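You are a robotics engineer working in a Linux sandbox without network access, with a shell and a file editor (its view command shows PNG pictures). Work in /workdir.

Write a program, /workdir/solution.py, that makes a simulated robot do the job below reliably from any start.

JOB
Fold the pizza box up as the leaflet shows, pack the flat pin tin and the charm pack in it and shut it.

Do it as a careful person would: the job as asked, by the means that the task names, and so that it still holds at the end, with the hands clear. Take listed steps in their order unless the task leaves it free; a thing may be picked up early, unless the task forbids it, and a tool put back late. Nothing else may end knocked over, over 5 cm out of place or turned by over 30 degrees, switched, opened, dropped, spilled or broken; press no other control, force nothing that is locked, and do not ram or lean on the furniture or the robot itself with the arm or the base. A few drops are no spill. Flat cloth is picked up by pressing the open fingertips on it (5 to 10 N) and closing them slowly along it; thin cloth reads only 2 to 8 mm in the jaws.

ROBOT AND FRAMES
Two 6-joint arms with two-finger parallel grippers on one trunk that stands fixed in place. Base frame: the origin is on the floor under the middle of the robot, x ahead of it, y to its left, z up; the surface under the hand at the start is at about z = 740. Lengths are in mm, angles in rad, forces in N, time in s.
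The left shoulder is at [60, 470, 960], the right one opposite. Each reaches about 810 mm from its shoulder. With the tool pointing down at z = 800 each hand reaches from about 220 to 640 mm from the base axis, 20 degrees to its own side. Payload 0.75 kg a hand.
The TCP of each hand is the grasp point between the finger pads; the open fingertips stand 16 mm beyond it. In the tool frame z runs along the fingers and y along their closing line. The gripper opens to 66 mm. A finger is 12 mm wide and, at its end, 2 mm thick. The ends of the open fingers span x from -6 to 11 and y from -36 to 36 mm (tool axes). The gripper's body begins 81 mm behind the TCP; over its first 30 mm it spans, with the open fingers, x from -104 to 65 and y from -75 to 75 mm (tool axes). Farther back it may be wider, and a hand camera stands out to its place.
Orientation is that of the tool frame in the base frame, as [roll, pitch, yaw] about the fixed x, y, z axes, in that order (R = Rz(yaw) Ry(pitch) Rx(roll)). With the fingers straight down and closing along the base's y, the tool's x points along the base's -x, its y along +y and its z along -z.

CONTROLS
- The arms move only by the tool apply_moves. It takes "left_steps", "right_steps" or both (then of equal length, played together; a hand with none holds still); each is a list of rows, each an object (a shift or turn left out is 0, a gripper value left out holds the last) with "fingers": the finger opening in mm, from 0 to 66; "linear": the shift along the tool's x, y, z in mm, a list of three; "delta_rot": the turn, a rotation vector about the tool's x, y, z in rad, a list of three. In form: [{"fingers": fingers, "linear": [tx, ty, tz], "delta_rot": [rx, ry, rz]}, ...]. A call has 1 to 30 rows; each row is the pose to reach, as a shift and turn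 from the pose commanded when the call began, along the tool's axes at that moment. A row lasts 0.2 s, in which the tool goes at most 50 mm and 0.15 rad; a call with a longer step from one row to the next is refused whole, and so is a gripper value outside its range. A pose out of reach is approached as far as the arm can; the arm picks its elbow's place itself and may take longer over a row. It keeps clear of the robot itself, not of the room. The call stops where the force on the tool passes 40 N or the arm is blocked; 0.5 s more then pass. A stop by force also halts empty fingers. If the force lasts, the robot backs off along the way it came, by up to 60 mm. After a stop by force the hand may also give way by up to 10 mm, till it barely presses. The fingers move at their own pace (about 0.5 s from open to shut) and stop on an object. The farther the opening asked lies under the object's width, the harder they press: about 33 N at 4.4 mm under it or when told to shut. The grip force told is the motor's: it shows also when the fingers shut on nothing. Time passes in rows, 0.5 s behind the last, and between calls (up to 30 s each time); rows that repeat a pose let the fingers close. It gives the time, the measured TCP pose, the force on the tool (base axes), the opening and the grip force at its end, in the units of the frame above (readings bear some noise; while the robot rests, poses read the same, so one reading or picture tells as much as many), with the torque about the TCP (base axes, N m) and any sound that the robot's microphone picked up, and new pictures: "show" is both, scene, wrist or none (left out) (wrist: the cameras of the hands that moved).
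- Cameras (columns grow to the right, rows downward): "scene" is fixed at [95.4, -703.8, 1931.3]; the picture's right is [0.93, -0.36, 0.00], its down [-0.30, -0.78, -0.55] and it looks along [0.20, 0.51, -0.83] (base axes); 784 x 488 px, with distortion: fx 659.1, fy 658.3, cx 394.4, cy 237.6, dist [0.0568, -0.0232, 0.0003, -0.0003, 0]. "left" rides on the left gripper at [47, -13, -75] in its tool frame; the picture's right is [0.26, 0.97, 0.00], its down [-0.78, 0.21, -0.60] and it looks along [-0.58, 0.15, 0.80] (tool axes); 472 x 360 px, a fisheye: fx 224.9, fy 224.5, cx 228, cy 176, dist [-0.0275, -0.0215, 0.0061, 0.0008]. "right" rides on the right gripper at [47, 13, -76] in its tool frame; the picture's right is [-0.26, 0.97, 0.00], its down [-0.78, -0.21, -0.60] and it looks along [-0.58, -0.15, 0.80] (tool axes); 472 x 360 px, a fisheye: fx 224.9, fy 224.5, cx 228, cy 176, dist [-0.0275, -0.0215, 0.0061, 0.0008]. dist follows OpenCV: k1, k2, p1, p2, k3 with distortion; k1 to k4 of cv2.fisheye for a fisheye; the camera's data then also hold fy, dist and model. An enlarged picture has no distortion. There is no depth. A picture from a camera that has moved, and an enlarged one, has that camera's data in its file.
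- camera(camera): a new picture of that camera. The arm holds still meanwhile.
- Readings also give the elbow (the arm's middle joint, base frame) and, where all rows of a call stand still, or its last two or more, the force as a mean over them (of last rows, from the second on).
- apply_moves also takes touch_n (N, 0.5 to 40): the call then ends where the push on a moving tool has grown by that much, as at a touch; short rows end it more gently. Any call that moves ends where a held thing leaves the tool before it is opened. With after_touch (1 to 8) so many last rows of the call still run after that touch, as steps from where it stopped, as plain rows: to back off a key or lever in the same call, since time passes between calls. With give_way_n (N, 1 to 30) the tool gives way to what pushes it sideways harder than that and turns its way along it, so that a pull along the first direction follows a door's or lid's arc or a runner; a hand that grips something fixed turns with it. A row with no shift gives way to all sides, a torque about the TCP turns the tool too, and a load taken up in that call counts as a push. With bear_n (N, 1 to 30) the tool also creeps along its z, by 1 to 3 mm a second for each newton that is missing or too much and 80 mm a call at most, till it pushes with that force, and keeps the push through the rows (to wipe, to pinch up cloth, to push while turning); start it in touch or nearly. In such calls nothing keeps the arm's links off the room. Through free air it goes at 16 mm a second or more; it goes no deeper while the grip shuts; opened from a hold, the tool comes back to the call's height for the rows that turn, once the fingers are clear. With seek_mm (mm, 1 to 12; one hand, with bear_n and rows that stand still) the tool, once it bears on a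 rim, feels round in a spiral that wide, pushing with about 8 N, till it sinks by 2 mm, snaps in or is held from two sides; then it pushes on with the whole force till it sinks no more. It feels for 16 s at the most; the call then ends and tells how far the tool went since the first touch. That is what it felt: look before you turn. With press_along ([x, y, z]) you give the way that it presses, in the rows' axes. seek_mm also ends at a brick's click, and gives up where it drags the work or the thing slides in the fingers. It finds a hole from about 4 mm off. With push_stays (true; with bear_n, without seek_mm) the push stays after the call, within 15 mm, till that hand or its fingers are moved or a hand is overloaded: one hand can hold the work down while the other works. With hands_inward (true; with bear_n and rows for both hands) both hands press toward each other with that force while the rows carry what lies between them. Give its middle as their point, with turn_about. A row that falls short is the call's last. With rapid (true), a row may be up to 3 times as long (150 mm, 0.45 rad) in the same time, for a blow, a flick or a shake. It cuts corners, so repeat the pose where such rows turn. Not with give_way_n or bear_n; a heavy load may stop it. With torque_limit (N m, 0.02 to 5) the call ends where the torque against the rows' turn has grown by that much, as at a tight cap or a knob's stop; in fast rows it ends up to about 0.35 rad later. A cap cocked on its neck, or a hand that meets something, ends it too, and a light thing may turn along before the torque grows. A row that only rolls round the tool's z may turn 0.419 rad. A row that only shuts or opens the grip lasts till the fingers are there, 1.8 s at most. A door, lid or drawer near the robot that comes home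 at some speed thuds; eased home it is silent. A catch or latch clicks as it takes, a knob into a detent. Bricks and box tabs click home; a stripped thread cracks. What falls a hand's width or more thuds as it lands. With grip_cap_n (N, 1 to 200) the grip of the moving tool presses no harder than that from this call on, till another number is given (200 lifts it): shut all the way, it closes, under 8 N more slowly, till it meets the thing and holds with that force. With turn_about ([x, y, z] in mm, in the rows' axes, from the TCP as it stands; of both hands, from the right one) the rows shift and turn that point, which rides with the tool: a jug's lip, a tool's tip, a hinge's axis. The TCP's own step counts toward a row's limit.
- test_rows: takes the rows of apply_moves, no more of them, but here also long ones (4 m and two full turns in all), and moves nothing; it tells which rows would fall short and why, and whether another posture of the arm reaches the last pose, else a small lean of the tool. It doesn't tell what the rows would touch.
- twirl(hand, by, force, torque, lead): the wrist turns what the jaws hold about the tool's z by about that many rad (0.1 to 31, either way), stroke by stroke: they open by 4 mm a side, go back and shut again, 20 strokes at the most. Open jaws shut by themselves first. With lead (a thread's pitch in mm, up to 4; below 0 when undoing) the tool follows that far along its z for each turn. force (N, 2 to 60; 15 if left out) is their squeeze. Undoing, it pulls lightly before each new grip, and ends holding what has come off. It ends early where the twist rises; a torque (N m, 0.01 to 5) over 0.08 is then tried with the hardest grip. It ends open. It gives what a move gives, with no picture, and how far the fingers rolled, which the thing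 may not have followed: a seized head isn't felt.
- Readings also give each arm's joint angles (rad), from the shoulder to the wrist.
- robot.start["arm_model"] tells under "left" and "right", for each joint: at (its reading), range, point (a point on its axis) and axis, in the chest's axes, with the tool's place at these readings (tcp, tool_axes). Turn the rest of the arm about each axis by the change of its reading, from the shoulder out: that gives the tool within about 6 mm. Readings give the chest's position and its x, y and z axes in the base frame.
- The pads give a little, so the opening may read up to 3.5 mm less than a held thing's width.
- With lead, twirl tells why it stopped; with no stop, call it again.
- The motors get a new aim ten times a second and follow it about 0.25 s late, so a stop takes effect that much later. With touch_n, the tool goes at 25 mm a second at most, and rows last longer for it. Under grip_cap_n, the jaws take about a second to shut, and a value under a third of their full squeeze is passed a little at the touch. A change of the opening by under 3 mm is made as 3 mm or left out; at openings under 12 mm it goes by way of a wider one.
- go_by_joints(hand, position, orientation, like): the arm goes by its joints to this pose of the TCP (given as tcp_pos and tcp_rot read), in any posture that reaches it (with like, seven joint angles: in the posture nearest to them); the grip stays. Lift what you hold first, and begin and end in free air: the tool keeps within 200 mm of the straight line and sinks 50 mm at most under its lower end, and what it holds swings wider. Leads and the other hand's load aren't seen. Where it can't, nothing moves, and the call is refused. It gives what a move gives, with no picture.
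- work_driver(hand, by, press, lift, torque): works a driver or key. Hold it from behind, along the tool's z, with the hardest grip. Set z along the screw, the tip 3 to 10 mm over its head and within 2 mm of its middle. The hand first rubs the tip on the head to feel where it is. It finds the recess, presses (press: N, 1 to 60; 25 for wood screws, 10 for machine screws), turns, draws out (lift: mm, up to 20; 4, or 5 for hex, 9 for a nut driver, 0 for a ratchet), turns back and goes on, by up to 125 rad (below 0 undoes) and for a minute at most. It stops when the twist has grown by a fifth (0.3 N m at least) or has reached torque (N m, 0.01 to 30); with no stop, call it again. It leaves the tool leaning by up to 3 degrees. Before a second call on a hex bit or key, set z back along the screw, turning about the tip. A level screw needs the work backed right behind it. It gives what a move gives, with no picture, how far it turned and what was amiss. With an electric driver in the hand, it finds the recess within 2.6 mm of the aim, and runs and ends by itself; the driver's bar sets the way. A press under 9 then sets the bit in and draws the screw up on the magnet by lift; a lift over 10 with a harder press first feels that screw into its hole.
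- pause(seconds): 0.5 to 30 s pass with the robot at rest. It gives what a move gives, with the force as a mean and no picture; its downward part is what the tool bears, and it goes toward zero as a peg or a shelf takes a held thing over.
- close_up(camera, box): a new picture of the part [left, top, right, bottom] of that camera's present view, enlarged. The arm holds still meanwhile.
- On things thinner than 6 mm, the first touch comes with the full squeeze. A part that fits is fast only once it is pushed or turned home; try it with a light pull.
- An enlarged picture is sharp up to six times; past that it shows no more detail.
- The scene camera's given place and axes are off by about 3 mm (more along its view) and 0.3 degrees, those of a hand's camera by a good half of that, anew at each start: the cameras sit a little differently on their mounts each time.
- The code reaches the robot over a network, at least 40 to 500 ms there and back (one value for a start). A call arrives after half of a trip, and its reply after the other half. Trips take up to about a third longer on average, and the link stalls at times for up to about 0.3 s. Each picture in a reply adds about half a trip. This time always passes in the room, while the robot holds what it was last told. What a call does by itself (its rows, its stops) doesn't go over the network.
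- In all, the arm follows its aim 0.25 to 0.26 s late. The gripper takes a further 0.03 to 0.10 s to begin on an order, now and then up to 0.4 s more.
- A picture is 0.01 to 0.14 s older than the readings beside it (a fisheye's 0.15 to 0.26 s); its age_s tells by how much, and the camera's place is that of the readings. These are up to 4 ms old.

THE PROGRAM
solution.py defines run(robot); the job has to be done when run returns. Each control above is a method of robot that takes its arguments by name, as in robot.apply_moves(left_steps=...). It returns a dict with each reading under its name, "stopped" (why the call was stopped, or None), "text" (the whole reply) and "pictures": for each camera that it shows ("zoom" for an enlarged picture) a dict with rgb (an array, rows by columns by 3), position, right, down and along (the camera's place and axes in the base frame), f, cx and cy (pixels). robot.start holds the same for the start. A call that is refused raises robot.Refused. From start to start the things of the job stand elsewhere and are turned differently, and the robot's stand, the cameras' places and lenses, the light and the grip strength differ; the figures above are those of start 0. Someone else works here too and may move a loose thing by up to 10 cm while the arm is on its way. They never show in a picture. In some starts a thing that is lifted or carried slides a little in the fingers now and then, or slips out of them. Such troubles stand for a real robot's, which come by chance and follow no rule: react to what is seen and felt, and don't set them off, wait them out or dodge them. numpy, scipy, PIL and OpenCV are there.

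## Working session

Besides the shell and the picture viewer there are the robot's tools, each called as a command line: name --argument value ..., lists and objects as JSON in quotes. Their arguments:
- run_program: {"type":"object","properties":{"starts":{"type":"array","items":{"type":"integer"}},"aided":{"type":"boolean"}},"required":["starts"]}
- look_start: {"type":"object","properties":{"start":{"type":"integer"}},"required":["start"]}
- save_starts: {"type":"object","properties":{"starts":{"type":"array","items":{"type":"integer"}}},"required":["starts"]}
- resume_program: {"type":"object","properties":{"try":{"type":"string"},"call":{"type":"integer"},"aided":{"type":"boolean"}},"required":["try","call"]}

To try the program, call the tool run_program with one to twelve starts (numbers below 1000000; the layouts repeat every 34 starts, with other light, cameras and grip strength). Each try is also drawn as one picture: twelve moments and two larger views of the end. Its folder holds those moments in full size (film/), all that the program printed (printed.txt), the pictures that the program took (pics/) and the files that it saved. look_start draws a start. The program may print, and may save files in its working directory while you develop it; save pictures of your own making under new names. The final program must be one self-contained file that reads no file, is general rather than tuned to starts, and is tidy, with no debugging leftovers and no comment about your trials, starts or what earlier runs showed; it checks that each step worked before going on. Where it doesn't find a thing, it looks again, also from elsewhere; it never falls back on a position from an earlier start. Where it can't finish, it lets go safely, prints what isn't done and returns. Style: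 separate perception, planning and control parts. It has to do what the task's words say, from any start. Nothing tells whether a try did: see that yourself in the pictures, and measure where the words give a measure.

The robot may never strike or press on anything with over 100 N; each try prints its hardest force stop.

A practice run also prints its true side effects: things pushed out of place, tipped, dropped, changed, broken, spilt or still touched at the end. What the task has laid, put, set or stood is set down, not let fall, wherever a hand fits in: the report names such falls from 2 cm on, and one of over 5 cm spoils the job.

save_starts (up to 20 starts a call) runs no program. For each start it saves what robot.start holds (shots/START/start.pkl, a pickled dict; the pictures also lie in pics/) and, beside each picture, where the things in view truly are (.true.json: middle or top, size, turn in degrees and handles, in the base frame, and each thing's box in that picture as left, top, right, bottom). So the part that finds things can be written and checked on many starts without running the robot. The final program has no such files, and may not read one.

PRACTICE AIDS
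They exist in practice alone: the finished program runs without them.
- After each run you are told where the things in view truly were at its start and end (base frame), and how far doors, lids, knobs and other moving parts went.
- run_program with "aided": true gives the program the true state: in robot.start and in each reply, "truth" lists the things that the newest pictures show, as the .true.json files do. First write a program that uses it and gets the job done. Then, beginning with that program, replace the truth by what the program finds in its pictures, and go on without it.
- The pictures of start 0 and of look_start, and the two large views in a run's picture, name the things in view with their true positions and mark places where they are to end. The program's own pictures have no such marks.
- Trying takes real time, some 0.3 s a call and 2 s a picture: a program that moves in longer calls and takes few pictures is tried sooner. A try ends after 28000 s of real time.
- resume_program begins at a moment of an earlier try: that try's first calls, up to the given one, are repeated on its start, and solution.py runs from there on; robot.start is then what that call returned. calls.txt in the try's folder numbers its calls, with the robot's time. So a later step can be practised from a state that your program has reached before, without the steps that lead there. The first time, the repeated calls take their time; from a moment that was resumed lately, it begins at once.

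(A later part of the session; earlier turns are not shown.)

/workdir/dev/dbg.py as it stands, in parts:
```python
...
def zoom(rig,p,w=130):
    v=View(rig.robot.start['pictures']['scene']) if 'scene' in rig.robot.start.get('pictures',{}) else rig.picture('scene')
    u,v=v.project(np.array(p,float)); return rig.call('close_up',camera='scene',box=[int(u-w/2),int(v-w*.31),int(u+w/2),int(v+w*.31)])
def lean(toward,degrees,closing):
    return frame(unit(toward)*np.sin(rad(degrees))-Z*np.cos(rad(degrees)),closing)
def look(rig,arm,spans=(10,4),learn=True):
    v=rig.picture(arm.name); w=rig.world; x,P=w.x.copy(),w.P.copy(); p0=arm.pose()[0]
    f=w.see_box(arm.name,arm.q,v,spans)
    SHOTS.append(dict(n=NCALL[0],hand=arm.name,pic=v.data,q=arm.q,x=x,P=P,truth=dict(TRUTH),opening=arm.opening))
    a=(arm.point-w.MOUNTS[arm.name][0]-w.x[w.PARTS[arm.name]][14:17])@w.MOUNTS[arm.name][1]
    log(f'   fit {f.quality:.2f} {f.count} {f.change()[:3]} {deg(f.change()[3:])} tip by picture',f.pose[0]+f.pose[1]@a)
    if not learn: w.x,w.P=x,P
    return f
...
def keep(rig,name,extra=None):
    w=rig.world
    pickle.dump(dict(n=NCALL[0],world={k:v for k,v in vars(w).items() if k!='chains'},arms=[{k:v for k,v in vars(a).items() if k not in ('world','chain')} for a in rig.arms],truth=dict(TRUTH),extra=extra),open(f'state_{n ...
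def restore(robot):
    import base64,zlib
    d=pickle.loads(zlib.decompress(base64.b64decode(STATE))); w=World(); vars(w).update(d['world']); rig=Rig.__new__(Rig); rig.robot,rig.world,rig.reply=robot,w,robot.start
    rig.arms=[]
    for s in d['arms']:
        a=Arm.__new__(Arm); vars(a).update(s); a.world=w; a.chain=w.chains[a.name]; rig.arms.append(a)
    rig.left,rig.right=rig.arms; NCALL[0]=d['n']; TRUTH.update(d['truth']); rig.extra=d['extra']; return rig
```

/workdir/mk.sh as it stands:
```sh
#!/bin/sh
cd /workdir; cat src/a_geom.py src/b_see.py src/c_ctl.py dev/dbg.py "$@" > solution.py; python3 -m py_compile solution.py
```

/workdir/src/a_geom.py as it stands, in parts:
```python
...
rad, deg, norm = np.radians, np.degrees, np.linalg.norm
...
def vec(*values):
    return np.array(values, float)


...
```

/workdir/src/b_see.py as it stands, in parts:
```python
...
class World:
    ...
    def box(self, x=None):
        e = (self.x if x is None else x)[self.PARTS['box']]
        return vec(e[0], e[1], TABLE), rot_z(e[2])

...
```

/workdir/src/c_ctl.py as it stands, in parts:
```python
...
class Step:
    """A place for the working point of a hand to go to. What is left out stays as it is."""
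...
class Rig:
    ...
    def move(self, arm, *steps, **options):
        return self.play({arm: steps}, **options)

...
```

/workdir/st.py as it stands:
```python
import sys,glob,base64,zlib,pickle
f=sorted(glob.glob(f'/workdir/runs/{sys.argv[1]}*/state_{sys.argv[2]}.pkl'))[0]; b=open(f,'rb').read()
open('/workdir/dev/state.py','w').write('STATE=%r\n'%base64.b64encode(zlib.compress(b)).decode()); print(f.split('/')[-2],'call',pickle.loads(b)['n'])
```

```bash
cd /workdir && cat runs/019*/log.txt | tail -n +23 | cut -c1-200
```

```text
== state cal at call 16
#17 l  aim [ 30. -10.  12.] err [ 0.7  0.3 -0. ] rot [-0.  -0.4  0.1] F [-15.2  14.7   5.1] o 0.0
#18 l hold aim [ 30. -10.   5.] err [ 1.6  0.1 -0.1] rot [-0.2 -0.3 -0.1] F [ 4.9 -4.3 23.5] o 0.0
#19 r  aim [-147.  -10.   12.] err [-2.  -4.8 -3.3] rot [-0.8  0.3 -0.1] F [-2.9 -8.1  4.8] o 66.0
  #20 T [440.0, -40.0, 741.0] -180.0 0 
   fit 0.82 250 [-0.8  0.2 -1. ] [0.1 0.1 0.2] tip by picture [-150.3  -14.4    7.8]
#21 r down aim [-147.  -10.    1.] err [-1.8 -3.4  0. ] rot [-0.7  0.1  0.3] F [-5.1 -7.7 11.9] o 66.0
#22 r slide aim [-141.  -10.    1.] err [ 0.1 -1.   0. ] rot [-0.3  0.2  0.4] F [ -9.8 -11.1   7.6] o 66.0
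#23 r push aim [-141.  -10.    1.] err [ 1.5 -0.6 -0.1] rot [-0.2 -0.   0.3] F [-21.3  -9.2   8.6] o 66.1
#23 l push aim [ 30. -10.   5.] err [ 1.8  0.1 -0. ] rot [-0.2 -0.2 -0.3] F [ 7.9  0.  22. ] o 0.0
  #24 T [440.0, -40.0, 741.0] 180.0 0 
   fit 0.79 230 [-0.4 -0.1 -0.6] [-0.  -0.1  0.1] tip by picture [-140.2  -10.4    0.5]
#25 r lift 4 aim [-140.9  -10.     4.3] err [ 1.7 -0.4 -1.2] rot [-0.2 -0.1  0. ] F [-18.4  -3.6  -9.3] o 66.1
  #26 T [441.0, -40.0, 741.0] -180.0 0 right side=2.5
   fit 0.83 231 [-1.  -0.1 -0.8] [-0.1 -0.1  0. ] tip by picture [-140.3  -10.4    2.4]
#27 r lift 10 aim [-140.4  -10.     9.4] err [ 2.  -0.6 -1.7] rot [-0.3 -0.3  0.1] F [-17.7  -1.1  -8.7] o 66.1
  #28 T [441.0, -40.0, 741.0] -180.0 0 right side=8.2
   fit 0.83 235 [-2.2 -0.1 -0.7] [ 0.  -0.1 -0. ] tip by picture [-140.5  -10.6    7.2]
#29 r lift 17 aim [-139.   -10.    15.3] err [ 1.4 -0.1 -3.2] rot [-0.2 -0.3  0.4] F [-16.    0.2 -10.4] o 66.1
  #30 T [441.0, -40.0, 741.0] -180.0 0 right side=13.1
   fit 0.72 236 [-1.7 -0.5 -0.9] [-0.  -0.1  0.1] tip by picture [-139.4  -10.5   11.3]
#31 r lift 25 aim [-136.7  -10.    21.8] err [ 0.1 -0.2 -5.9] rot [-0.3 -0.2  0.3] F [-15.4   2.1  -9.8] o 66.1
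  #32 T [442.0, -40.0, 741.0] -180.0 0 right side=18.6
   fit 0.66 235 [-1.7 -0.4 -0.9] [-0.  -0.1  0.1] tip by picture [-138.4  -10.5   15. ]
#33 r lift 33 aim [-133.4  -10.    27.9] err [ 21.7 -11.1  -2.2] rot [-0.8 -1.4 -0.5] F [-1.5 -3.2 -6.4] o 66.0
  #34 T [441.0, -40.0, 741.0] -180.0 0 right side=3.9
   fit 0.70 277 [-0.5 -0.5 -0.5] [-0.   0.   0.1] tip by picture [-112.4  -21.4   25.3]
#35 r lift 42 aim [-128.8  -10.    34.1] err [ 18.7 -12.4  -7.2] rot [-1.2 -1.4 -0.4] F [-3.2 -3.5 -6.3] o 66.0
  #36 T [441.0, -40.0, 741.0] -180.0 0 right side=3.9
   fit 0.66 276 [-0.6 -0.4 -0.4] [-0.1  0.   0.1] tip by picture [-110.9  -22.6   26.6]
== state lifted at call 36
#37 r lower aim [-138.3  -10.    17.8] err [ 6.1 -3.2 -1.1] rot [-0.4 -0.7  0.2] F [-0.7 -2.1  3.1] o 66.0
#37 l lower aim [ 30. -10.   5.] err [2.4 0.6 0. ] rot [-0.2  0.  -0.1] F [ 6.5 -5.2 17. ] o 0.0
  #38 T [441.0, -40.0, 741.0] -180.0 0 right side=3.9
   fit 0.75 240 [-1.5 -0.2 -0.9] [-0.  -0.   0.1] tip by picture [-133.8  -13.3   15.8]
#39 r away aim [-153.5  -10.     2.5] err [ 0.2 -0.7 -0.7] rot [0.1 0.1 0.2] F [1.4 2.9 3.6] o 66.0
  #40 T [441.0, -40.0, 741.0] -180.0 0 right side=3.9
   fit 0.79 238 [-2.1 -0.4 -0.9] [-0.  -0.1  0.1] tip by picture [-155.5  -10.9    1. ]
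== state away at call 40
```

```bash
cd /workdir && python3 st.py 019 away && cat > dev/e10.py <<'EOF'
def run(robot):
    rig=restore(robot); L,R=rig.arms; w=rig.world; o,B=w.box(); o=o+X
    def arc(a,r=49.5,back=0,y=-10): a=rad(a); return o+(-91.5-r*np.cos(a)-back*np.sin(a),y,1.5+r*np.sin(a)-back*np.cos(a))
    def rp(a,f,t): return f*vec(np.cos(rad(a)),0,-np.sin(rad(a)))+t*vec(np.sin(rad(a)),0,np.cos(rad(a)))
    rig.move(R,Step(o+(-147,-10,8),lean(X,40,-X)),Step(o+(-147,-10,1.7),pace=3),Step(push=-2*Z),tag='down')
    rig.move(R,Step(o+(-139,-10,1.7),push=vec(8,0,-2),pace=3),tag='in'); look(rig,R,learn=False)
    rig.move(R,*[Step(arc(a,max(36,47-a/3),2),push=rp(a,3,6),pace=3) for a in (4,8,15,25,35,45)],tag='up'); look(rig,R,learn=False)
    rig.move(R,Step(arc(15,40,2),push=0*Z,pace=5),tag='back'); look(rig,R,learn=False)
    # hold at the front instead
    A=lean(vec(0,-1,0),35,X)
    rig.move(L,Step(o+(30,-10,20),push=0*Z),Step(o+(30,80,20),fingers=66),Step(o+(30,80,5),pace=4),Step(push=-25*Z),tag='hold')
    y=-60; rig.move(R,Step(arc(12,42,2,y),lean(X,20,-X)))
    last=20
    for a in (60,90,110,130,150,170):
        rig.move(R,*[Step(arc(b,40,2,y),push=rp(b,0,4),pace=6) for b in range(last,a+1,10)],tag=f'push {a}'); look(rig,R,learn=False); last=a
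        if a in (90,130,170):
            zoom(rig,o+(-60,0,20),220); last=int(a*.4)//10*10
            rig.move(R,*[Step(arc(b,40,2,y),push=0*Z,pace=10) for b in range(a,last-1,-10)],tag='back',free=True); look(rig,R,learn=False)
    keep(rig,'end')
EOF
./mk.sh dev/state.py dev/e10.py
```

```text
019_start22 call 40
```

resume_program --try "019_start22" --call 40 --aided true

```text
start 22: the program ran to its end; ended at 119 s after 33 calls; force stops 0; side effects: swap box is still touched; picture: runs/020_start22/film.png
truly, at the start (base frame, mm): pizza box middle [440.0, -40.0, 741.0], turned -180.0 degrees; flat pin tin middle [493.0, 300.0, 756.0], turned -125.0 degrees; pizza box inside top [440.0, -42.0, 743.0], turned -180.0 degrees; charm pack middle [574.0, 252.0, 756.0], turned -116.0 degrees; pizza box inner wall middle [440.0, 136.0, 741.0], turned to 0.0 degrees (shut 90.0, open 0.0); notions board middle [533.0, 276.0, 744.0], turned -121.0 degrees; pizza box wall top middle [440.0, 109.0, 741.0], turned to -0.0 degrees (shut 90.0, open 0.0); pizza box right side middle [324.0, -40.0, 741.0], turned to 0.0 degrees (shut 90.0, open 0.0); pizza box right back ear middle [324.0, -161.0, 741.0], turned to 0.0 degrees (shut 90.0, open 0.0); pizza box front wall middle [440.0, 81.0, 741.0], turned to -0.0 degrees (shut 90.0, open 0.0); pizza box back wall middle [440.0, -162.0, 741.0], turned to -0.0 degrees (shut 90.0, open 0.0); pizza box right front ear middle [324.0, 82.0, 741.0], turned to -0.0 degrees (shut 90.0, open 0.0); pizza box left front ear middle [556.0, 82.0, 741.0], turned to -0.0 degrees (shut 90.0, open 0.0); pizza box right lid wing middle [334.0, -281.0, 741.0], turned to 0.0 degrees (shut 90.0, open 0.0); pizza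 box lid middle [440.0, -278.0, 741.0], turned to 0.0 degrees (shut 90.0, open 0.0); pizza box left side middle [556.0, -40.0, 741.0], turned to 0.0 degrees (shut 90.0, open 0.0)
truly, at the end (base frame, mm): pizza box middle [444.0, -36.0, 741.0], turned -180.0 degrees; flat pin tin middle [493.0, 300.0, 756.0], turned -125.0 degrees; pizza box inside top [444.0, -38.0, 743.0], turned -180.0 degrees; charm pack middle [574.0, 252.0, 756.0], turned -116.0 degrees; pizza box front wall middle [443.0, 85.0, 742.0], turned to 0.3 degrees (shut 90.0, open 0.0); pizza box right back ear middle [336.0, -152.0, 766.0], turned to -37.2 degrees (shut 90.0, open 0.0); pizza box right side middle [352.0, -36.0, 766.0], turned to 89.8 degrees (shut 90.0, open 0.0); pizza box wall top middle [443.0, 113.0, 742.0], turned to -0.0 degrees (shut 90.0, open 0.0); pizza box left front ear middle [559.0, 87.0, 742.0], turned to 0.5 degrees (shut 90.0, open 0.0); pizza box inner wall middle [443.0, 141.0, 742.0], turned to -0.0 degrees (shut 90.0, open 0.0); pizza box left side middle [560.0, -35.0, 742.0], turned to 0.0 degrees (shut 90.0, open 0.0); pizza box back wall middle [444.0, -157.0, 742.0], turned to 0.0 degrees (shut 90.0, open 0.0); pizza box right front ear middle [334.0, 80.0, 766.0], turned to -37.2 degrees (shut 90.0, open 0.0); pizza box right lid wing middle [339.0, -277.0, 742.0], turned to 0.0 degrees (shut 90.0, open 0.0); pizza box lid middle [445.0, -273.0, 742.0], turned to -0.0 degrees (shut 90.0, open 0.0); pizza box left back ear middle [560.0, -156.0, 742.0], turned to 0.0 degrees (shut 90.0, open 0.0)
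truly, parts that move: pizza box inner wall turns from 90 (shut) to 0 (open) degrees: 0 at the start, 0 to 0 on the way, -0 at the end; pizza box wall top turns from 90 (shut) to 0 (open) degrees: -0 at the start, -0 to -0 on the way, -0 at the end; pizza box right side turns from 90 (shut) to 0 (open) degrees: 0 at the start, 0 to 159.6 on the way, 89.8 at the end; pizza box right back ear turns from 90 (shut) to 0 (open) degrees: 0 at the start, -73.8 to 0 on the way, -37.2 at the end; pizza box front wall turns from 90 (shut) to 0 (open) degrees: -0 at the start, -0 to 0.5 on the way, 0.3 at the end; pizza box back wall turns from 90 (shut) to 0 (open) degrees: -0 at the start, -0.7 to -0 on the way, 0 at the end; pizza box right front ear turns from 90 (shut) to 0 (open) degrees: -0 at the start, -73.8 to -0 on the way, -37.2 at the end; pizza box left front ear turns from 90 (shut) to 0 (open) degrees: -0 at the start, -0 to 0.5 on the way, 0.5 at the end
```

```bash
cd /workdir && cat runs/020*/log.txt | grep -v '   fit' | cut -c1-200; ls runs/020*/pics | grep png | tr '\n' ' '
```

```text
#41 r down aim [-146.   -10.     1.7] err [0.6 0.3 0.3] rot [-0.1 -0.1  0.3] F [-1.  -3.3  7.1] o 65.8
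#42 r in aim [-138.   -10.     1.7] err [ 1.5 -0.6  0.2] rot [-0.2 -0.2  0.6] F [-10.8 -10.8   7.9] o 66.0
  #43 T [442.0, -40.0, 741.0] -180.0 0 right side=5.2
#44 r up aim [-117.4  -10.    25.5] err [-2.6  2.7  3.4] rot [ 0.4 -0.2  0.3] F [-7.9 -2.  -8.3] o 66.0
  #45 T [445.0, -39.0, 741.0] 180.0 0 right side=42.5
#46 r back aim [-129.7  -10.     9.9] err [ 0.8 -0.8 -0.5] rot [-0.2 -0.1  0.2] F [2.2 3.3 4.5] o 66.0
  #47 T [445.0, -39.0, 741.0] 180.0 0 right side=19.4
#48 l hold aim [31. 80.  5.] err [ 1.5 -0.7 -0.1] rot [-0.1 -0.3 -0.1] F [-7.8  6.1 23.1] o 65.5
#49 r  aim [-132.   -60.     8.3] err [-0.4  0.7 -1. ] rot [ 0.  -0.2  0.2] F [ 5.6 12.6 -6.6] o 66.0
#50 r push 60 aim [-112.3  -60.    35.1] err [-2.4 -0.7 -1.7] rot [-0.1  0.   0.1] F [ -5.9  -2.  -11.3] o 66.0
  #51 T [443.0, -36.0, 742.0] -180.0 0 right side=56.1 back wall=-0.7
#52 r push 90 aim [-92.5 -60.   41.5] err [-2.2 -0.6 -1. ] rot [-0.1  0.1  0.3] F [-13.5 -11.9   3.6] o 66.0
  #53 T [443.0, -36.0, 741.0] -180.0 0 right side=82.2 front wall=0.5 left front ear=0.5
  #54 T [443.0, -36.0, 741.0] -180.0 0 right side=82.4 front wall=0.5 left front ear=0.5
  #55 T [443.0, -36.0, 741.0] -180.0 0 right side=82.5 front wall=0.5 left front ear=0.5
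#56 r back aim [-126.2  -60.    19.8] err [ 0.4 -0.3 -1. ] rot [-0.1 -0.2  0.1] F [3.  3.2 4.6] o 66.0
  #57 T [443.0, -36.0, 741.0] -180.0 0 right side=43.8 front wall=0.5 left front ear=0.5
#58 r push 110 aim [-78.7 -60.   39.8] err [-1.   1.2  1.6] rot [ 0.2 -0.3  0.1] F [-12.  -11.1   4. ] o 66.0
  #59 T [443.0, -36.0, 741.0] -180.0 0 right side=103.5 front wall=0.5 left front ear=0.5
#60 r push 130 aim [-66.3 -60.   33.4] err [1.3 1.1 1.7] rot [ 0.  -0.2  0.3] F [-11.   -9.6   6.6] o 66.0
  #61 T [443.0, -36.0, 741.0] -180.0 0 right side=126.7 front wall=0.5 left front ear=0.5
  #62 T [443.0, -36.0, 741.0] -180.0 0 right side=126.7 front wall=0.5 left front ear=0.5
  #63 T [443.0, -36.0, 741.0] -180.0 0 right side=126.8 front wall=0.5 left front ear=0.5
#64 r back aim [-117.8  -60.    30.9] err [0.1 0.7 0.6] rot [ 0.1 -0.4  0.3] F [ 4.4  4.9 -0.6] o 66.0
  #65 T [443.0, -36.0, 741.0] -180.0 0 right side=69.5 front wall=0.5 left front ear=0.5
#66 r push 150 aim [-56.9 -60.   23.2] err [-0.9  0.3  4.7] rot [ 0.  -0.2  0.7] F [-16.  -16.6  12.3] o 66.0
  #67 T [443.0, -36.0, 741.0] -180.0 0 right side=142.3 right back ear=-15.6 right front ear=-15.6 left front ear=0.5
#68 r push 170 aim [-51.5 -60.   10.4] err [-1.3  0.1 11.1] rot [-0.1 -0.3  0.8] F [-18.2 -17.7  23.4] o 66.0
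  #69 T [444.0, -36.0, 741.0] -180.0 0 right side=156.9 right back ear=-61.9 right front ear=-61.9 left front ear=0.5
  #70 T [444.0, -36.0, 741.0] -180.0 0 right side=159.5 right back ear=-73.3 right front ear=-73.4 left front ear=0.5
  #71 T [444.0, -36.0, 741.0] -180.0 0 right side=159.6 right back ear=-73.8 right front ear=-73.8 left front ear=0.5
#72 r back aim [-112.3  -60.    35.1] err [ 0.3 -0.2  0.5] rot [ 0.1 -0.  -0.1] F [ 8.2 12.5 -4.1] o 66.0
  #73 T [444.0, -36.0, 741.0] -180.0 0 right side=89.8 right back ear=-37.2 right front ear=-37.2 left front ear=0.5
== state end at call 73
051_right.png 054_right.png 057_right.png 059_right.png 064_right.png 067_right.png 068_scene.png 069_zoom.png 071_right.png 074_right.png 076_right.png 077_scene.png 078_zoom.png 080_right.png 083_right.png 085_right.png 086_scene.png 087_zoom.png 089_right.png 
```

```bash
cd /workdir && ls && ls src dev runs && wc -l src/*.py dev/*.py && cat src/a_geom.py
```

```text
__pycache__
cam.py
dev
m0.png
mk.sh
model0.py
mont.py
pics
runs
shots
solution.py
src
st.py
start0
dev:
dbg.py
e1.py
e10.py
e2.py
e3.py
e4.py
e5.py
e6.py
e7.py
e8.py
e9.py
fit0.pkl
fit1.py
fit2.py
fit22.pkl
fit5.pkl
kin.py
lib0.py
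lib1.py
plot.py
see0.py
state.py
t1.py
t2.py
t3.py
t4.py
t5.py
t6.py
t7.py
t8.py

runs:
003_start0
004_start3
005_start9
006_start24
007_start24
007_start5
008_start24
009_start24
010_start24
011_start22
012_start22
013_start22
014_start22
015_start0
015_start22
015_start5
016_start22
017_start22
018_start22
019_start22
020_start22

src:
a_geom.py
b_see.py
c_ctl.py
  154 src/a_geom.py
  302 src/b_see.py
  131 src/c_ctl.py
   67 dev/dbg.py
   17 dev/e1.py
   19 dev/e10.py
   20 dev/e2.py
   21 dev/e3.py
   19 dev/e4.py
   21 dev/e5.py
   28 dev/e6.py
   22 dev/e7.py
   26 dev/e8.py
   21 dev/e9.py
   34 dev/fit1.py
   19 dev/fit2.py
   25 dev/kin.py
   62 dev/lib0.py
   93 dev/lib1.py
   17 dev/plot.py
   98 dev/see0.py
    1 dev/state.py
   15 dev/t1.py
   18 dev/t2.py
   28 dev/t3.py
   20 dev/t4.py
   35 dev/t5.py
   16 dev/t6.py
   49 dev/t7.py
   15 dev/t8.py
 1413 total
"""Folds a pizza box from its flat blank, packs two things in it and shuts it.

The file has four parts: models (the arms and the box), perception, control and planning.
Lengths are in mm and forces in N; angles are in rad unless their name or use says degrees.
"""
import cv2
import numpy as np
from scipy.ndimage import gaussian_filter1d
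from scipy.spatial.transform import Rotation

X, Y, Z = np.eye(3)
TABLE = 740.0
rad, deg, norm = np.radians, np.degrees, np.linalg.norm


# ======================================================================== models

def vec(*values):
    return np.array(values, float)


def unit(v):
    return np.asarray(v, float) / norm(v)


def turn(v):
    """The rotation matrix of a rotation vector."""
    return Rotation.from_rotvec(v).as_matrix()


def rotvec(R):
    return Rotation.from_matrix(R).as_rotvec()


def rot_y(a):
    c, s = np.cos(a), np.sin(a)
    return np.array([[c, 0, s], [0, 1, 0], [-s, 0, c]])


def rot_z(a):
    c, s = np.cos(a), np.sin(a)
    return np.array([[c, -s, 0], [s, c, 0], [0, 0, 1]])


def frame(z, y):
    """The tool orientation with the fingers along z and closing as nearly along y as may be."""
    z = unit(z)
    y = unit(y - z * np.dot(y, z))
    return np.c_[np.cross(y, z), y, z]


def wrap(a):
    return (a + np.pi) % (2 * np.pi) - np.pi


class Chain:
    """The kinematics of one arm: waist, shoulder, elbow, forearm roll, wrist pitch, wrist roll."""
    LOW = vec(-3.05, -1.81, .035, -3.05, -1.83, -3.05)
    HIGH = vec(3.05, 1.22, 3.1, 3.05, 2.199, 3.05)
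    UPPER, FORE, HAND = vec(59.55, 0, 300), 300., 199.8

    def __init__(self, name):
        left = name == 'left'
        self.shoulder = vec(60, 470 if left else -470, 960)
        self.mirror = vec(-1, 1, 1, -1, 1, -1) if left else np.ones(6)

    def forward(self, q):
        """The TCP, the tool's axes, and each joint's axis and a point on it."""
        R1 = rot_z(q[0])
        R2 = R1 @ rot_y(q[1])
        R3 = R2 @ rot_y(q[2])
        R4 = R3 @ rot_z(q[3])
        R5 = R4 @ rot_y(q[4])
        elbow = self.shoulder + R2 @ self.UPPER
        wrist = elbow + R3[:, 2] * self.FORE
        axes = np.array([Z, R1[:, 1], R2[:, 1], R3[:, 2], R4[:, 1], R5[:, 2]])
        points = np.array([self.shoulder, self.shoulder, elbow, wrist, wrist, wrist])
        return wrist + R5[:, 2] * self.HAND, R5 @ rot_z(q[5]), axes, points

    def inverse(self, p, R, near=None):
        w = p - R[:, 2] * self.HAND - self.shoulder
        upper, offset = norm(self.UPPER), np.arctan2(self.UPPER[0], self.UPPER[2])
        bend = np.arccos(np.clip((w @ w - upper ** 2 - self.FORE ** 2) / (2 * upper * self.FORE), -1, 1))
        lean = np.arctan2(np.hypot(w[0], w[1]), w[2]) - np.arctan2(self.FORE * np.sin(bend),
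                                                                   upper + self.FORE * np.cos(bend))
        arm = vec(np.arctan2(w[1], w[0]), lean - offset, bend + offset)
        M = (rot_z(arm[0]) @ rot_y(lean + bend)).T @ R
        a, b, c = np.arctan2(M[1, 2], M[0, 2]), np.arccos(np.clip(M[2, 2], -1, 1)), np.arctan2(M[2, 1], -M[2, 0])
        both = np.r_[arm, a, b, c], np.r_[arm, wrap(a + np.pi), -b, wrap(c + np.pi)]
        return both[0] if near is None else min(both, key=lambda q: np.abs(q - near).sum())

    def levers(self, q, point, direction):
        """The lever (m) about each joint of a force on a point that is given in the tool frame."""
        p, R, axes, points = self.forward(q)
        return np.einsum('ij,ij->i', np.cross(p + R @ point - points, direction), axes) / 1000

    def weight_levers(self, q):
        return self.levers(q, vec(10, 0, -110), -Z)


def mirrored(half):
    return half + [(-x, y) for x, y in half[::-1]]


class Box:
    """The blank as a tree of stiff panels. Its frame lies under the middle of the base, y toward the front wall."""
    THICK = 3.
    # name: parent, a point of the crease, the direction away from it, the outline (clockwise; * for each side)
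    PANELS = {
        'base': (None, None, None, mirrored([(91.5, 96.5), (91.5, -96.5)])),
        'side*': ('base', (91.5, 0), (1, 0), [(91.5, 93.5), (141, 93.5), (141, -93.5), (91.5, -93.5)]),
        'front ear*': ('side*', (0, 93.5), (0, 1), [(95, 153.7), (129.3, 153.7), (139, 133.6), (139, 93.5), (95, 93.5)]),
        'back ear*': ('side*', (0, -93.5), (0, -1),
                      [(95, -93.5), (139, -93.5), (139, -130.7), (128, -149.8), (95, -149.8)]),
        'front wall': ('base', (0, 96.5), (0, 1), mirrored([(93.4, 145.5), (93.4, 96.5)])),
        'wall top': ('front wall', (0, 145.5), (0, 1), mirrored([(88.9, 152.5), (88.9, 145.5)])),
        'inner wall': ('wall top', (0, 152.5), (0, 1), mirrored([(86.3, 200.1), (88.6, 152.5)])),
        'back wall': ('base', (0, -96.5), (0, -1), mirrored([(92, -96.5), (92, -146)])),
        'lid': ('back wall', (0, -146), (0, -1), mirrored([(87.3, -146), (87.3, -328.7)])),
        'wing*': ('lid', (87.3, 0), (1, 0), [(87.3, -152.7), (95.3, -152.7), (108.5, -164.2), (119, -180.7),
                                             (128, -198.8), (128, -307), (87.3, -322.5)]),
        'flap': ('lid', (0, -328.7), (0, -1), mirrored([(81.6, -328.7), (70.4, -369.2)])),
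    }

    def __init__(self):
        self.parent, self.pivot, self.out, self.outline = {}, {}, {}, {}
        for key, (parent, pivot, out, outline) in self.PANELS.items():
            for s in (-1, 1) if '*' in key else (1,):
                mark = '+' if s > 0 else '-'
                name = key.replace('*', mark)
                self.outline[name] = (np.array(outline) * (s, 1))[::s]
                if parent:
                    self.parent[name] = parent.replace('*', mark)
                    self.pivot[name] = vec(s * pivot[0], pivot[1], self.THICK / 2)
                    self.out[name] = vec(s * out[0], out[1], 0)
        self.names = list(self.outline)

    def poses(self, angles):
        """For each panel (R, t), which take its points from the flat blank to where these folds put them."""
        poses = {'base': (np.eye(3), np.zeros(3))}
        for name, parent in self.parent.items():
            R, t = poses[parent]
            fold = turn(np.cross(self.out[name], Z) * angles.get(name, 0.))
            poses[name] = R @ fold, t + R @ (self.pivot[name] - fold @ self.pivot[name])
        return poses

    def carries(self, name, panel):
        """Whether the crease of the first panel moves the second."""
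        while panel != 'base' and panel != name:
            panel = self.parent[panel]
        return panel == name


BOX = Box()
```

```bash
cd /workdir && cat src/b_see.py
```

```text
# ======================================================================== perception

class View:
    """A picture with its lens, its log brightness and a mask that leaves out the dark arms."""

    def __init__(self, picture):
        self.data = picture
        self.rgb = np.asarray(picture['rgb'])
        self.position = np.array(picture['position'], float)
        self.axes = np.c_[picture['right'], picture['down'], picture['along']].astype(float)
        rgb = self.rgb.astype(np.float32)
        self.light = np.log(rgb + 10) @ np.float32([.25, .35, .4])
        dark = (cv2.GaussianBlur(rgb[..., 0], (0, 0), 1) < 70).astype(np.uint8)
        dark = cv2.morphologyEx(dark, cv2.MORPH_OPEN, np.ones((5, 5), np.uint8))
        self.clear = (1 - cv2.dilate(dark, np.ones((9, 9), np.uint8))).astype(np.float32)

    def pixels(self, d):
        """Where points that are given in the camera's axes show in the picture."""
        c, (x, y, z) = self.data, np.moveaxis(d, -1, 0)
        k = c.get('dist')
        if c.get('model') == 'fisheye':
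            r = np.maximum(np.hypot(x, y), 1e-9)
            a = np.arctan2(r, z)
            s = a * np.polyval([k[3], k[2], k[1], k[0], 1], np.minimum(a * a, 2.5)) / r
            u, v = x * s, y * s
        else:
            u, v = x / np.maximum(z, 1), y / np.maximum(z, 1)
            if c.get('model') == 'radial':
                r2 = np.minimum(u * u + v * v, 1)
                s = np.polyval([k[4], k[1], k[0], 1], r2)
                u, v = (u * s + 2 * k[2] * u * v + k[3] * (r2 + 2 * u * u),
                        v * s + 2 * k[3] * u * v + k[2] * (r2 + 2 * v * v))
        return np.stack([c['cx'] + c['f'] * u, c['cy'] + c.get('fy', c['f']) * v], -1)

    def project(self, points, pose=None):
        position, axes = pose or (self.position, self.axes)
        return self.pixels((points - position) @ axes)


def sample(image, uv):
    uv = np.asarray(uv, np.float32)
    return cv2.remap(image, uv[..., 0], uv[..., 1], cv2.INTER_LINEAR, borderValue=0)


def peaks(score, offsets):
    """The place and height of the highest point in each row of scores; no height where it lies at an end."""
    k = score[:, 1:-1].argmax(1) + 1
    before, top, after = (score[np.arange(len(score)), k + i] for i in (-1, 0, 1))
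    shift = np.clip((after - before) / (2 * np.maximum(2 * top - before - after, 1e-9)), -1, 1)
    return offsets[k] + shift * (offsets[1] - offsets[0]), top * (top >= before) * (top >= after)


class Marks:
    """Points along the box's rims, creases and slots. Each has two borders, a and b, and a direction."""
    RIMS = {
        'side*': [[(141, 92), (141, -92)]],
        'front ear*': [[(97, 153.7), (129.3, 153.7), (139, 133.6), (139, 96)]],
        'back ear*': [[(139, -96), (139, -130.7), (128, -149.8), (104, -149.8)]],
        'inner wall': [[(0, 200.1), (31, 200.1)], [(35, 202.7), (65, 202.7)], [(69, 200.1), (86.3, 200.1), (88.3, 157)]],
        'wing*': [[(100, -156.8), (108.5, -164.2), (119, -180.7), (128, -198.8), (128, -307), (89, -321.9)]],
        'flap': [[(81, -331), (70.4, -369.2), (0, -369.2)]],
    }
    LINES = [
        ('base', (91.5, 88), (91.5, -90), 4), ('base', (0, -96.5), (88, -96.5), 4), ('base', (0, 97), (28, 97), 4),
        ('base', (34, 90.3), (67.5, 90.3), 4.3), ('back wall', (0, -146), (85, -146), 4),
        ('lid', (87.3, -156), (87.3, -320), 4), ('lid', (0, -328.7), (78, -328.7), 4),
        ('side*', (98, 94), (137, 94), 4), ('side*', (98, -94), (137, -94), 4),
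        ('front wall', (94.2, 100), (94.2, 143), 1.6), ('back wall', (93.5, -100), (93.5, -143), 3),
    ]

    def __init__(self, step=5.):
        rows = []
        for s in (1, -1):
            def add(panel, p, q, width):
                p, q = vec(*p, BOX.THICK), vec(*q, BOX.THICK)
                along, count = unit(q - p), max(1, round(norm(q - p) / step))
                across = np.cross(Z, along)
                for i in range(count):
                    m = p + (q - p) * (i + .5) / count
                    a, b = (m - across * width / 2, m + across * width / 2) if width else (m, m - Z * BOX.THICK)
                    index = BOX.names.index(panel.replace('*', '+' if s > 0 else '-'))
                    rows.append((np.array([a, b, along, across]) * (s, 1, 1), index, not width))
            for panel, lines in self.RIMS.items():
                for line in lines:
                    for p, q in zip(line, line[1:]):
                        add(panel, p, q, 0)
            for line in self.LINES:
                add(*line)
        self.flat, self.panel, self.rim = (np.array(c) for c in zip(*rows))

    def place(self, angles):
        """Both borders and the directions along and across, for these folds, in the box's frame."""
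        poses = BOX.poses(angles)
        R, t = (np.array([poses[n][i] for n in BOX.names])[self.panel] for i in (0, 1))
        a, b, along, across = np.einsum('nij,nkj->kni', R, self.flat)
        return a + t, b + t, along, across


MARKS = Marks()


class Fit:
    """Finds the place of a camera in the box's frame from the box's lines in its picture.

    A change of the camera's place is a shift and a turn about the camera: six numbers.
    """

    def __init__(self, view, pose, covariance, angles):
        self.view, self.pose, self.angles = view, pose, angles
        self.start, self.prior = pose, np.linalg.inv(covariance)
        self.quality, self.count, self.information = 0., 0, np.zeros((6, 6))

    def change(self):
        return np.r_[self.pose[0] - self.start[0], rotvec(self.pose[1] @ self.start[1].T)]

    def move(self, step):
        self.pose = self.pose[0] + step[:3], turn(step[3:]) @ self.pose[1]

    def measure(self, span):
        """For each mark: how well it fits at each offset across its line, and its offset for each change."""
        view, (a, b, along, across) = self.view, MARKS.place(self.angles)
        uv = view.project(a, self.pose)
        tangent = view.project(a + along, self.pose) - uv
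        scale = norm(tangent, axis=1)
        normal = tangent[:, ::-1] * (1, -1) / scale[:, None]

        def offset(points):
            return ((view.project(points, self.pose) - uv) * normal).sum(1)
        normal *= np.sign(offset(a + across))[:, None]
        width = np.maximum(offset(b), 0)
        offsets = np.arange(-span - 8, span + 8.1, .5)
        light, clear = 0, (((a - self.pose[0]) @ self.pose[1][:, 2] > 20) & (scale > .25))[:, None]
        for k in range(-2, 3):
            grid = (uv + tangent * k)[:, None] + normal[:, None] * offsets[:, None]
            light, clear = light + sample(view.light, grid) / 5, clear * sample(view.clear, grid)
        slope = 2 * gaussian_filter1d(light, 1.6, axis=1, order=1)
        slope = np.tanh((slope - gaussian_filter1d(slope, 8, axis=1)) / .04) * clear
        apart = np.where(MARKS.rim & (width == 0), 0, np.clip(width, 2, 8))
        rows, columns = np.mgrid[:len(a), 16:len(offsets) - 16]
        first, second = (sample(np.float32(slope), np.dstack([columns + (width + k * apart)[:, None], rows]))
                         for k in (-1, 1))
        score = np.where(apart[:, None] > 0, .7 * (second - first), first) * np.minimum(scale, 1)[:, None]
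        gradient = np.stack([offset(a + e * .1) * 10 for e in (X, Y, Z)], 1)
        jacobian = -np.c_[gradient, np.cross(a - self.pose[0], gradient)]
        seen = clear[:, len(offsets) // 2] > .5 if span < 5 else np.abs(score).max(1) > 0
        return offsets[16:-16], score[seen], jacobian[seen]

    def search(self, span, rng):
        """Draws changes, keeps the best and draws again round them."""
        offsets, score, J = self.measure(span)
        if len(J) < 20:
            return
        score, rows, done = np.maximum(score, 0) ** 1.5, np.arange(len(J)), self.change()
        mean, spread = np.zeros(6), np.linalg.inv(self.prior + J.T @ J / len(J) * 12 / span ** 2)
        for i in range(10):
            draws = mean + rng.standard_normal((600 if i else 5000, 6)) @ np.linalg.cholesky(spread).T
            draws[0] = mean
            blur = np.sqrt(np.mean(np.einsum('ij,jk,ik->i', J, spread, J)))
            soft = gaussian_filter1d(score, np.clip(blur / 2, .5, 4), axis=1)
            soft[:, [0, -1]] = 0
            where = np.clip(np.rint((draws @ J.T + span) * 2), 0, len(offsets) - 1).astype(int)
            merit = soft[rows, where].sum(1) - .2 * np.einsum('ij,jk,ik->i', draws + done, self.prior, draws + done)
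            best = draws[np.argsort(-merit)[:25]]
            mean = best.mean(0) if i else best[0]
            spread = .8 * (best - mean).T @ (best - mean) / len(best) + .2 * spread
        self.move(mean)

    def refine(self):
        offsets, score, J = self.measure(3)
        if len(J) < 20:
            return
        miss, height = peaks(score, offsets)
        weight = .25 * height * (height > .08) / (1 + (miss / .8) ** 2)
        self.information = J.T @ (J * weight[:, None])
        self.move(np.linalg.solve(self.information + self.prior, J.T @ (weight * miss) - self.prior @ self.change()))
        self.count, self.quality = len(J), np.mean((height > .08) & (np.abs(miss) < 1))

    def run(self, spans):
        rng = np.random.default_rng(0)
        for span in spans:
            self.search(span, rng)
        for _ in range(6):
            self.refine()
        return self


class World:
    """A Kalman filter for the box's place and for how each hand truly stands against its readings.

    An arm's numbers: six joint offsets, three for bending under weight, a shift and a tilt of its foot, and a shift
    and a turn of its camera on the mount. The box's numbers: x, y and its turn about z.
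    """
    ARM_SPREAD = np.r_[rad([1, .6, .6, 2.7, 2.3, 3.8, .5, 1.5, 3]), 7, 5, 5, rad([.3, .3]), 1.6, 1.6, 1.7, rad([.17] * 3)]
    PICTURE_SPREAD = np.r_[.4, .4, .4, rad([.1, .1, .1])]
    MOUNTS = {'right': (vec(48, 12.5, -75.8), np.array([[-.256, .9667, 0], [-.7757, -.2054, -.5967], [-.5768, -.1528, .8025]]).T),
              'left': (vec(48, -12.5, -75.8), np.array([[.256, .9667, 0], [-.7757, .2054, -.5967], [-.5768, .1528, .8025]]).T)}
    PARTS = {'left': slice(0, 20), 'right': slice(20, 40), 'box': slice(40, 43)}

    def __init__(self):
        self.chains = {name: Chain(name) for name in self.MOUNTS}
        self.x = np.zeros(43)
        self.P = np.diag(np.r_[self.ARM_SPREAD, self.ARM_SPREAD, 100, 100, 1] ** 2)
        self.angles = {}
        for name, chain in self.chains.items():
            self.x[self.PARTS[name].start + 6] = rad(.4)
            for y in (0, chain.shoulder[1] / 2):
                q = chain.inverse(vec(400, y, 800), frame(-Z, Y))
                H = self.slopes(lambda x: self.tool(name, q, x))[:3]
                self.update(H, np.eye(3) / 7 ** 2, chain.forward(q)[0] - self.tool(name, q)[0])

    def update(self, H, information, miss):
        gain = self.P @ H.T @ np.linalg.solve(information @ H @ self.P @ H.T + np.eye(len(H)), information)
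        self.x = self.x + gain @ miss
        self.P = self.P - gain @ H @ self.P
        self.P = (self.P + self.P.T) / 2

    def slopes(self, pose_of):
        """How a pose shifts and turns with each number of the filter."""
        p, R = pose_of(self.x)
        moved = [pose_of(self.x + e) for e in np.eye(len(self.x)) * 1e-5]
        return np.array([np.r_[a - p, rotvec(A @ R.T)] for a, A in moved]).T / 1e-5

    def joint_errors(self, name, q, e):
        levers = self.chains[name].weight_levers(q)
        return e[:6] + vec(0, e[6], e[7], 0, e[8], 0) * levers

    def tool(self, name, q, x=None):
        """The true pose of a tool at these joint readings."""
        e, chain = (self.x if x is None else x)[self.PARTS[name]], self.chains[name]
        p, R = chain.forward(q + self.joint_errors(name, q, e))[:2]
        tilt = turn(np.r_[e[12:14], 0])
        return chain.shoulder + e[9:12] + tilt @ (p - chain.shoulder), tilt @ R

    def readings(self, name, p, R, near=None):
        """The joint readings at which a tool truly has this pose."""
        e, chain = self.x[self.PARTS[name]], self.chains[name]
        tilt = turn(np.r_[e[12:14], 0])
        q = chain.inverse(chain.shoulder + (p - chain.shoulder - e[9:12]) @ tilt, tilt.T @ R, near)
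        return q - self.joint_errors(name, q, e)

    def box(self, x=None):
        e = (self.x if x is None else x)[self.PARTS['box']]
        return vec(e[0], e[1], TABLE), rot_z(e[2])

    def camera(self, name, q, x=None):
        """The true pose of a hand's camera."""
        e, (p, R) = (self.x if x is None else x)[self.PARTS[name]], self.tool(name, q, x)
        place, axes = self.MOUNTS[name]
        return p + R @ (place + e[14:17]), R @ turn(e[17:20]) @ axes

    def camera_in_box(self, name, q, x=None):
        (p, R), (o, B) = self.camera(name, q, x), self.box(x)
        return (p - o) @ B, B.T @ R

    def set_box(self, place, spread):
        part = self.PARTS['box']
        self.x[part], self.P[part], self.P[:, part] = place, 0, 0
        self.loosen_box(*spread)

    def loosen_box(self, shift, degrees):
        part = self.PARTS['box']
        self.P[part, part] += np.diag([shift, shift, rad(degrees)]) ** 2

    def see_fingers(self, name, view, opening):
        """Finds the camera's shift on its mount from the outlines of the open fingers."""
        far = 1 if name == 'left' else -1
        lines = [(s, a, b) for s in (1, -1) for a, b in (((2.5, 0, 15.6), (7.5, 0, 15.6)), ((10.5, 4.25, 11), (14.9, 12.7, -10)))]
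        lines.append((far, (-.9, 0, 10), (-9.5, 0, -30)))
        points = np.array([np.linspace(a, b, 8) * (1, s, 1) + Y * s * opening / 2 for s, a, b in lines])
        along = np.repeat([unit(p[-1] - p[0]) for p in points], 8, 0)
        points, (place, axes), shift = points.reshape(-1, 3), self.MOUNTS[name], np.zeros(3)
        grey = view.rgb.astype(np.float32).mean(2)
        for span, tolerance in ((9, 4), (7, 1.5), (4, .5), (2.5, .5)):
            uv = view.project(points, (place + shift, axes))
            normal = (view.project(points + along * .1, (place + shift, axes)) - uv)[:, ::-1] * (1, -1)
            normal /= norm(normal, axis=1)[:, None]
            offsets = np.arange(-span, span + .1, .25)
            profile = sample(grey, uv[:, None] + normal[:, None] * offsets[:, None])
            miss, height = peaks(np.abs(gaussian_filter1d(profile, 3, axis=1, order=1)), offsets)
            J = np.stack([((view.project(points, (place + shift + e * .1, axes)) - uv) * normal).sum(1) * 10
                          for e in (X, Y, Z)], 1)
            weight = (height > 2) / (1 + (miss / tolerance) ** 2)
            shift += np.linalg.solve(J.T @ (J * weight[:, None]) + np.eye(3) * .1, J.T @ (weight * miss) - shift * .1)
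        if weight.mean() > .6:
            H = np.eye(len(self.x))[self.PARTS[name]][14:17]
            self.update(H, np.eye(3) / .5 ** 2, shift - H @ self.x)
        return weight.mean() > .6

    def see_box(self, name, q, view, spans=(12, 4), least=.55):
        """Fits the box to a hand's picture and, if it fits, learns from it. Gives the fit."""
        H = self.slopes(lambda x: self.camera_in_box(name, q, x))
        noise = np.diag(self.PICTURE_SPREAD ** 2)
        covariance = H @ self.P @ H.T + noise
        fit = Fit(view, self.camera_in_box(name, q), covariance * 1.5, self.angles).run(spans)
        fit.good = fit.quality > least and fit.count > 60
        if fit.good:
            own = fit.information + np.eye(6) * 1e-6
            change = np.linalg.solve(own, (own + fit.prior) @ fit.change())
            self.update(H, np.linalg.inv(np.linalg.inv(own) + noise), change)
        return fit
```

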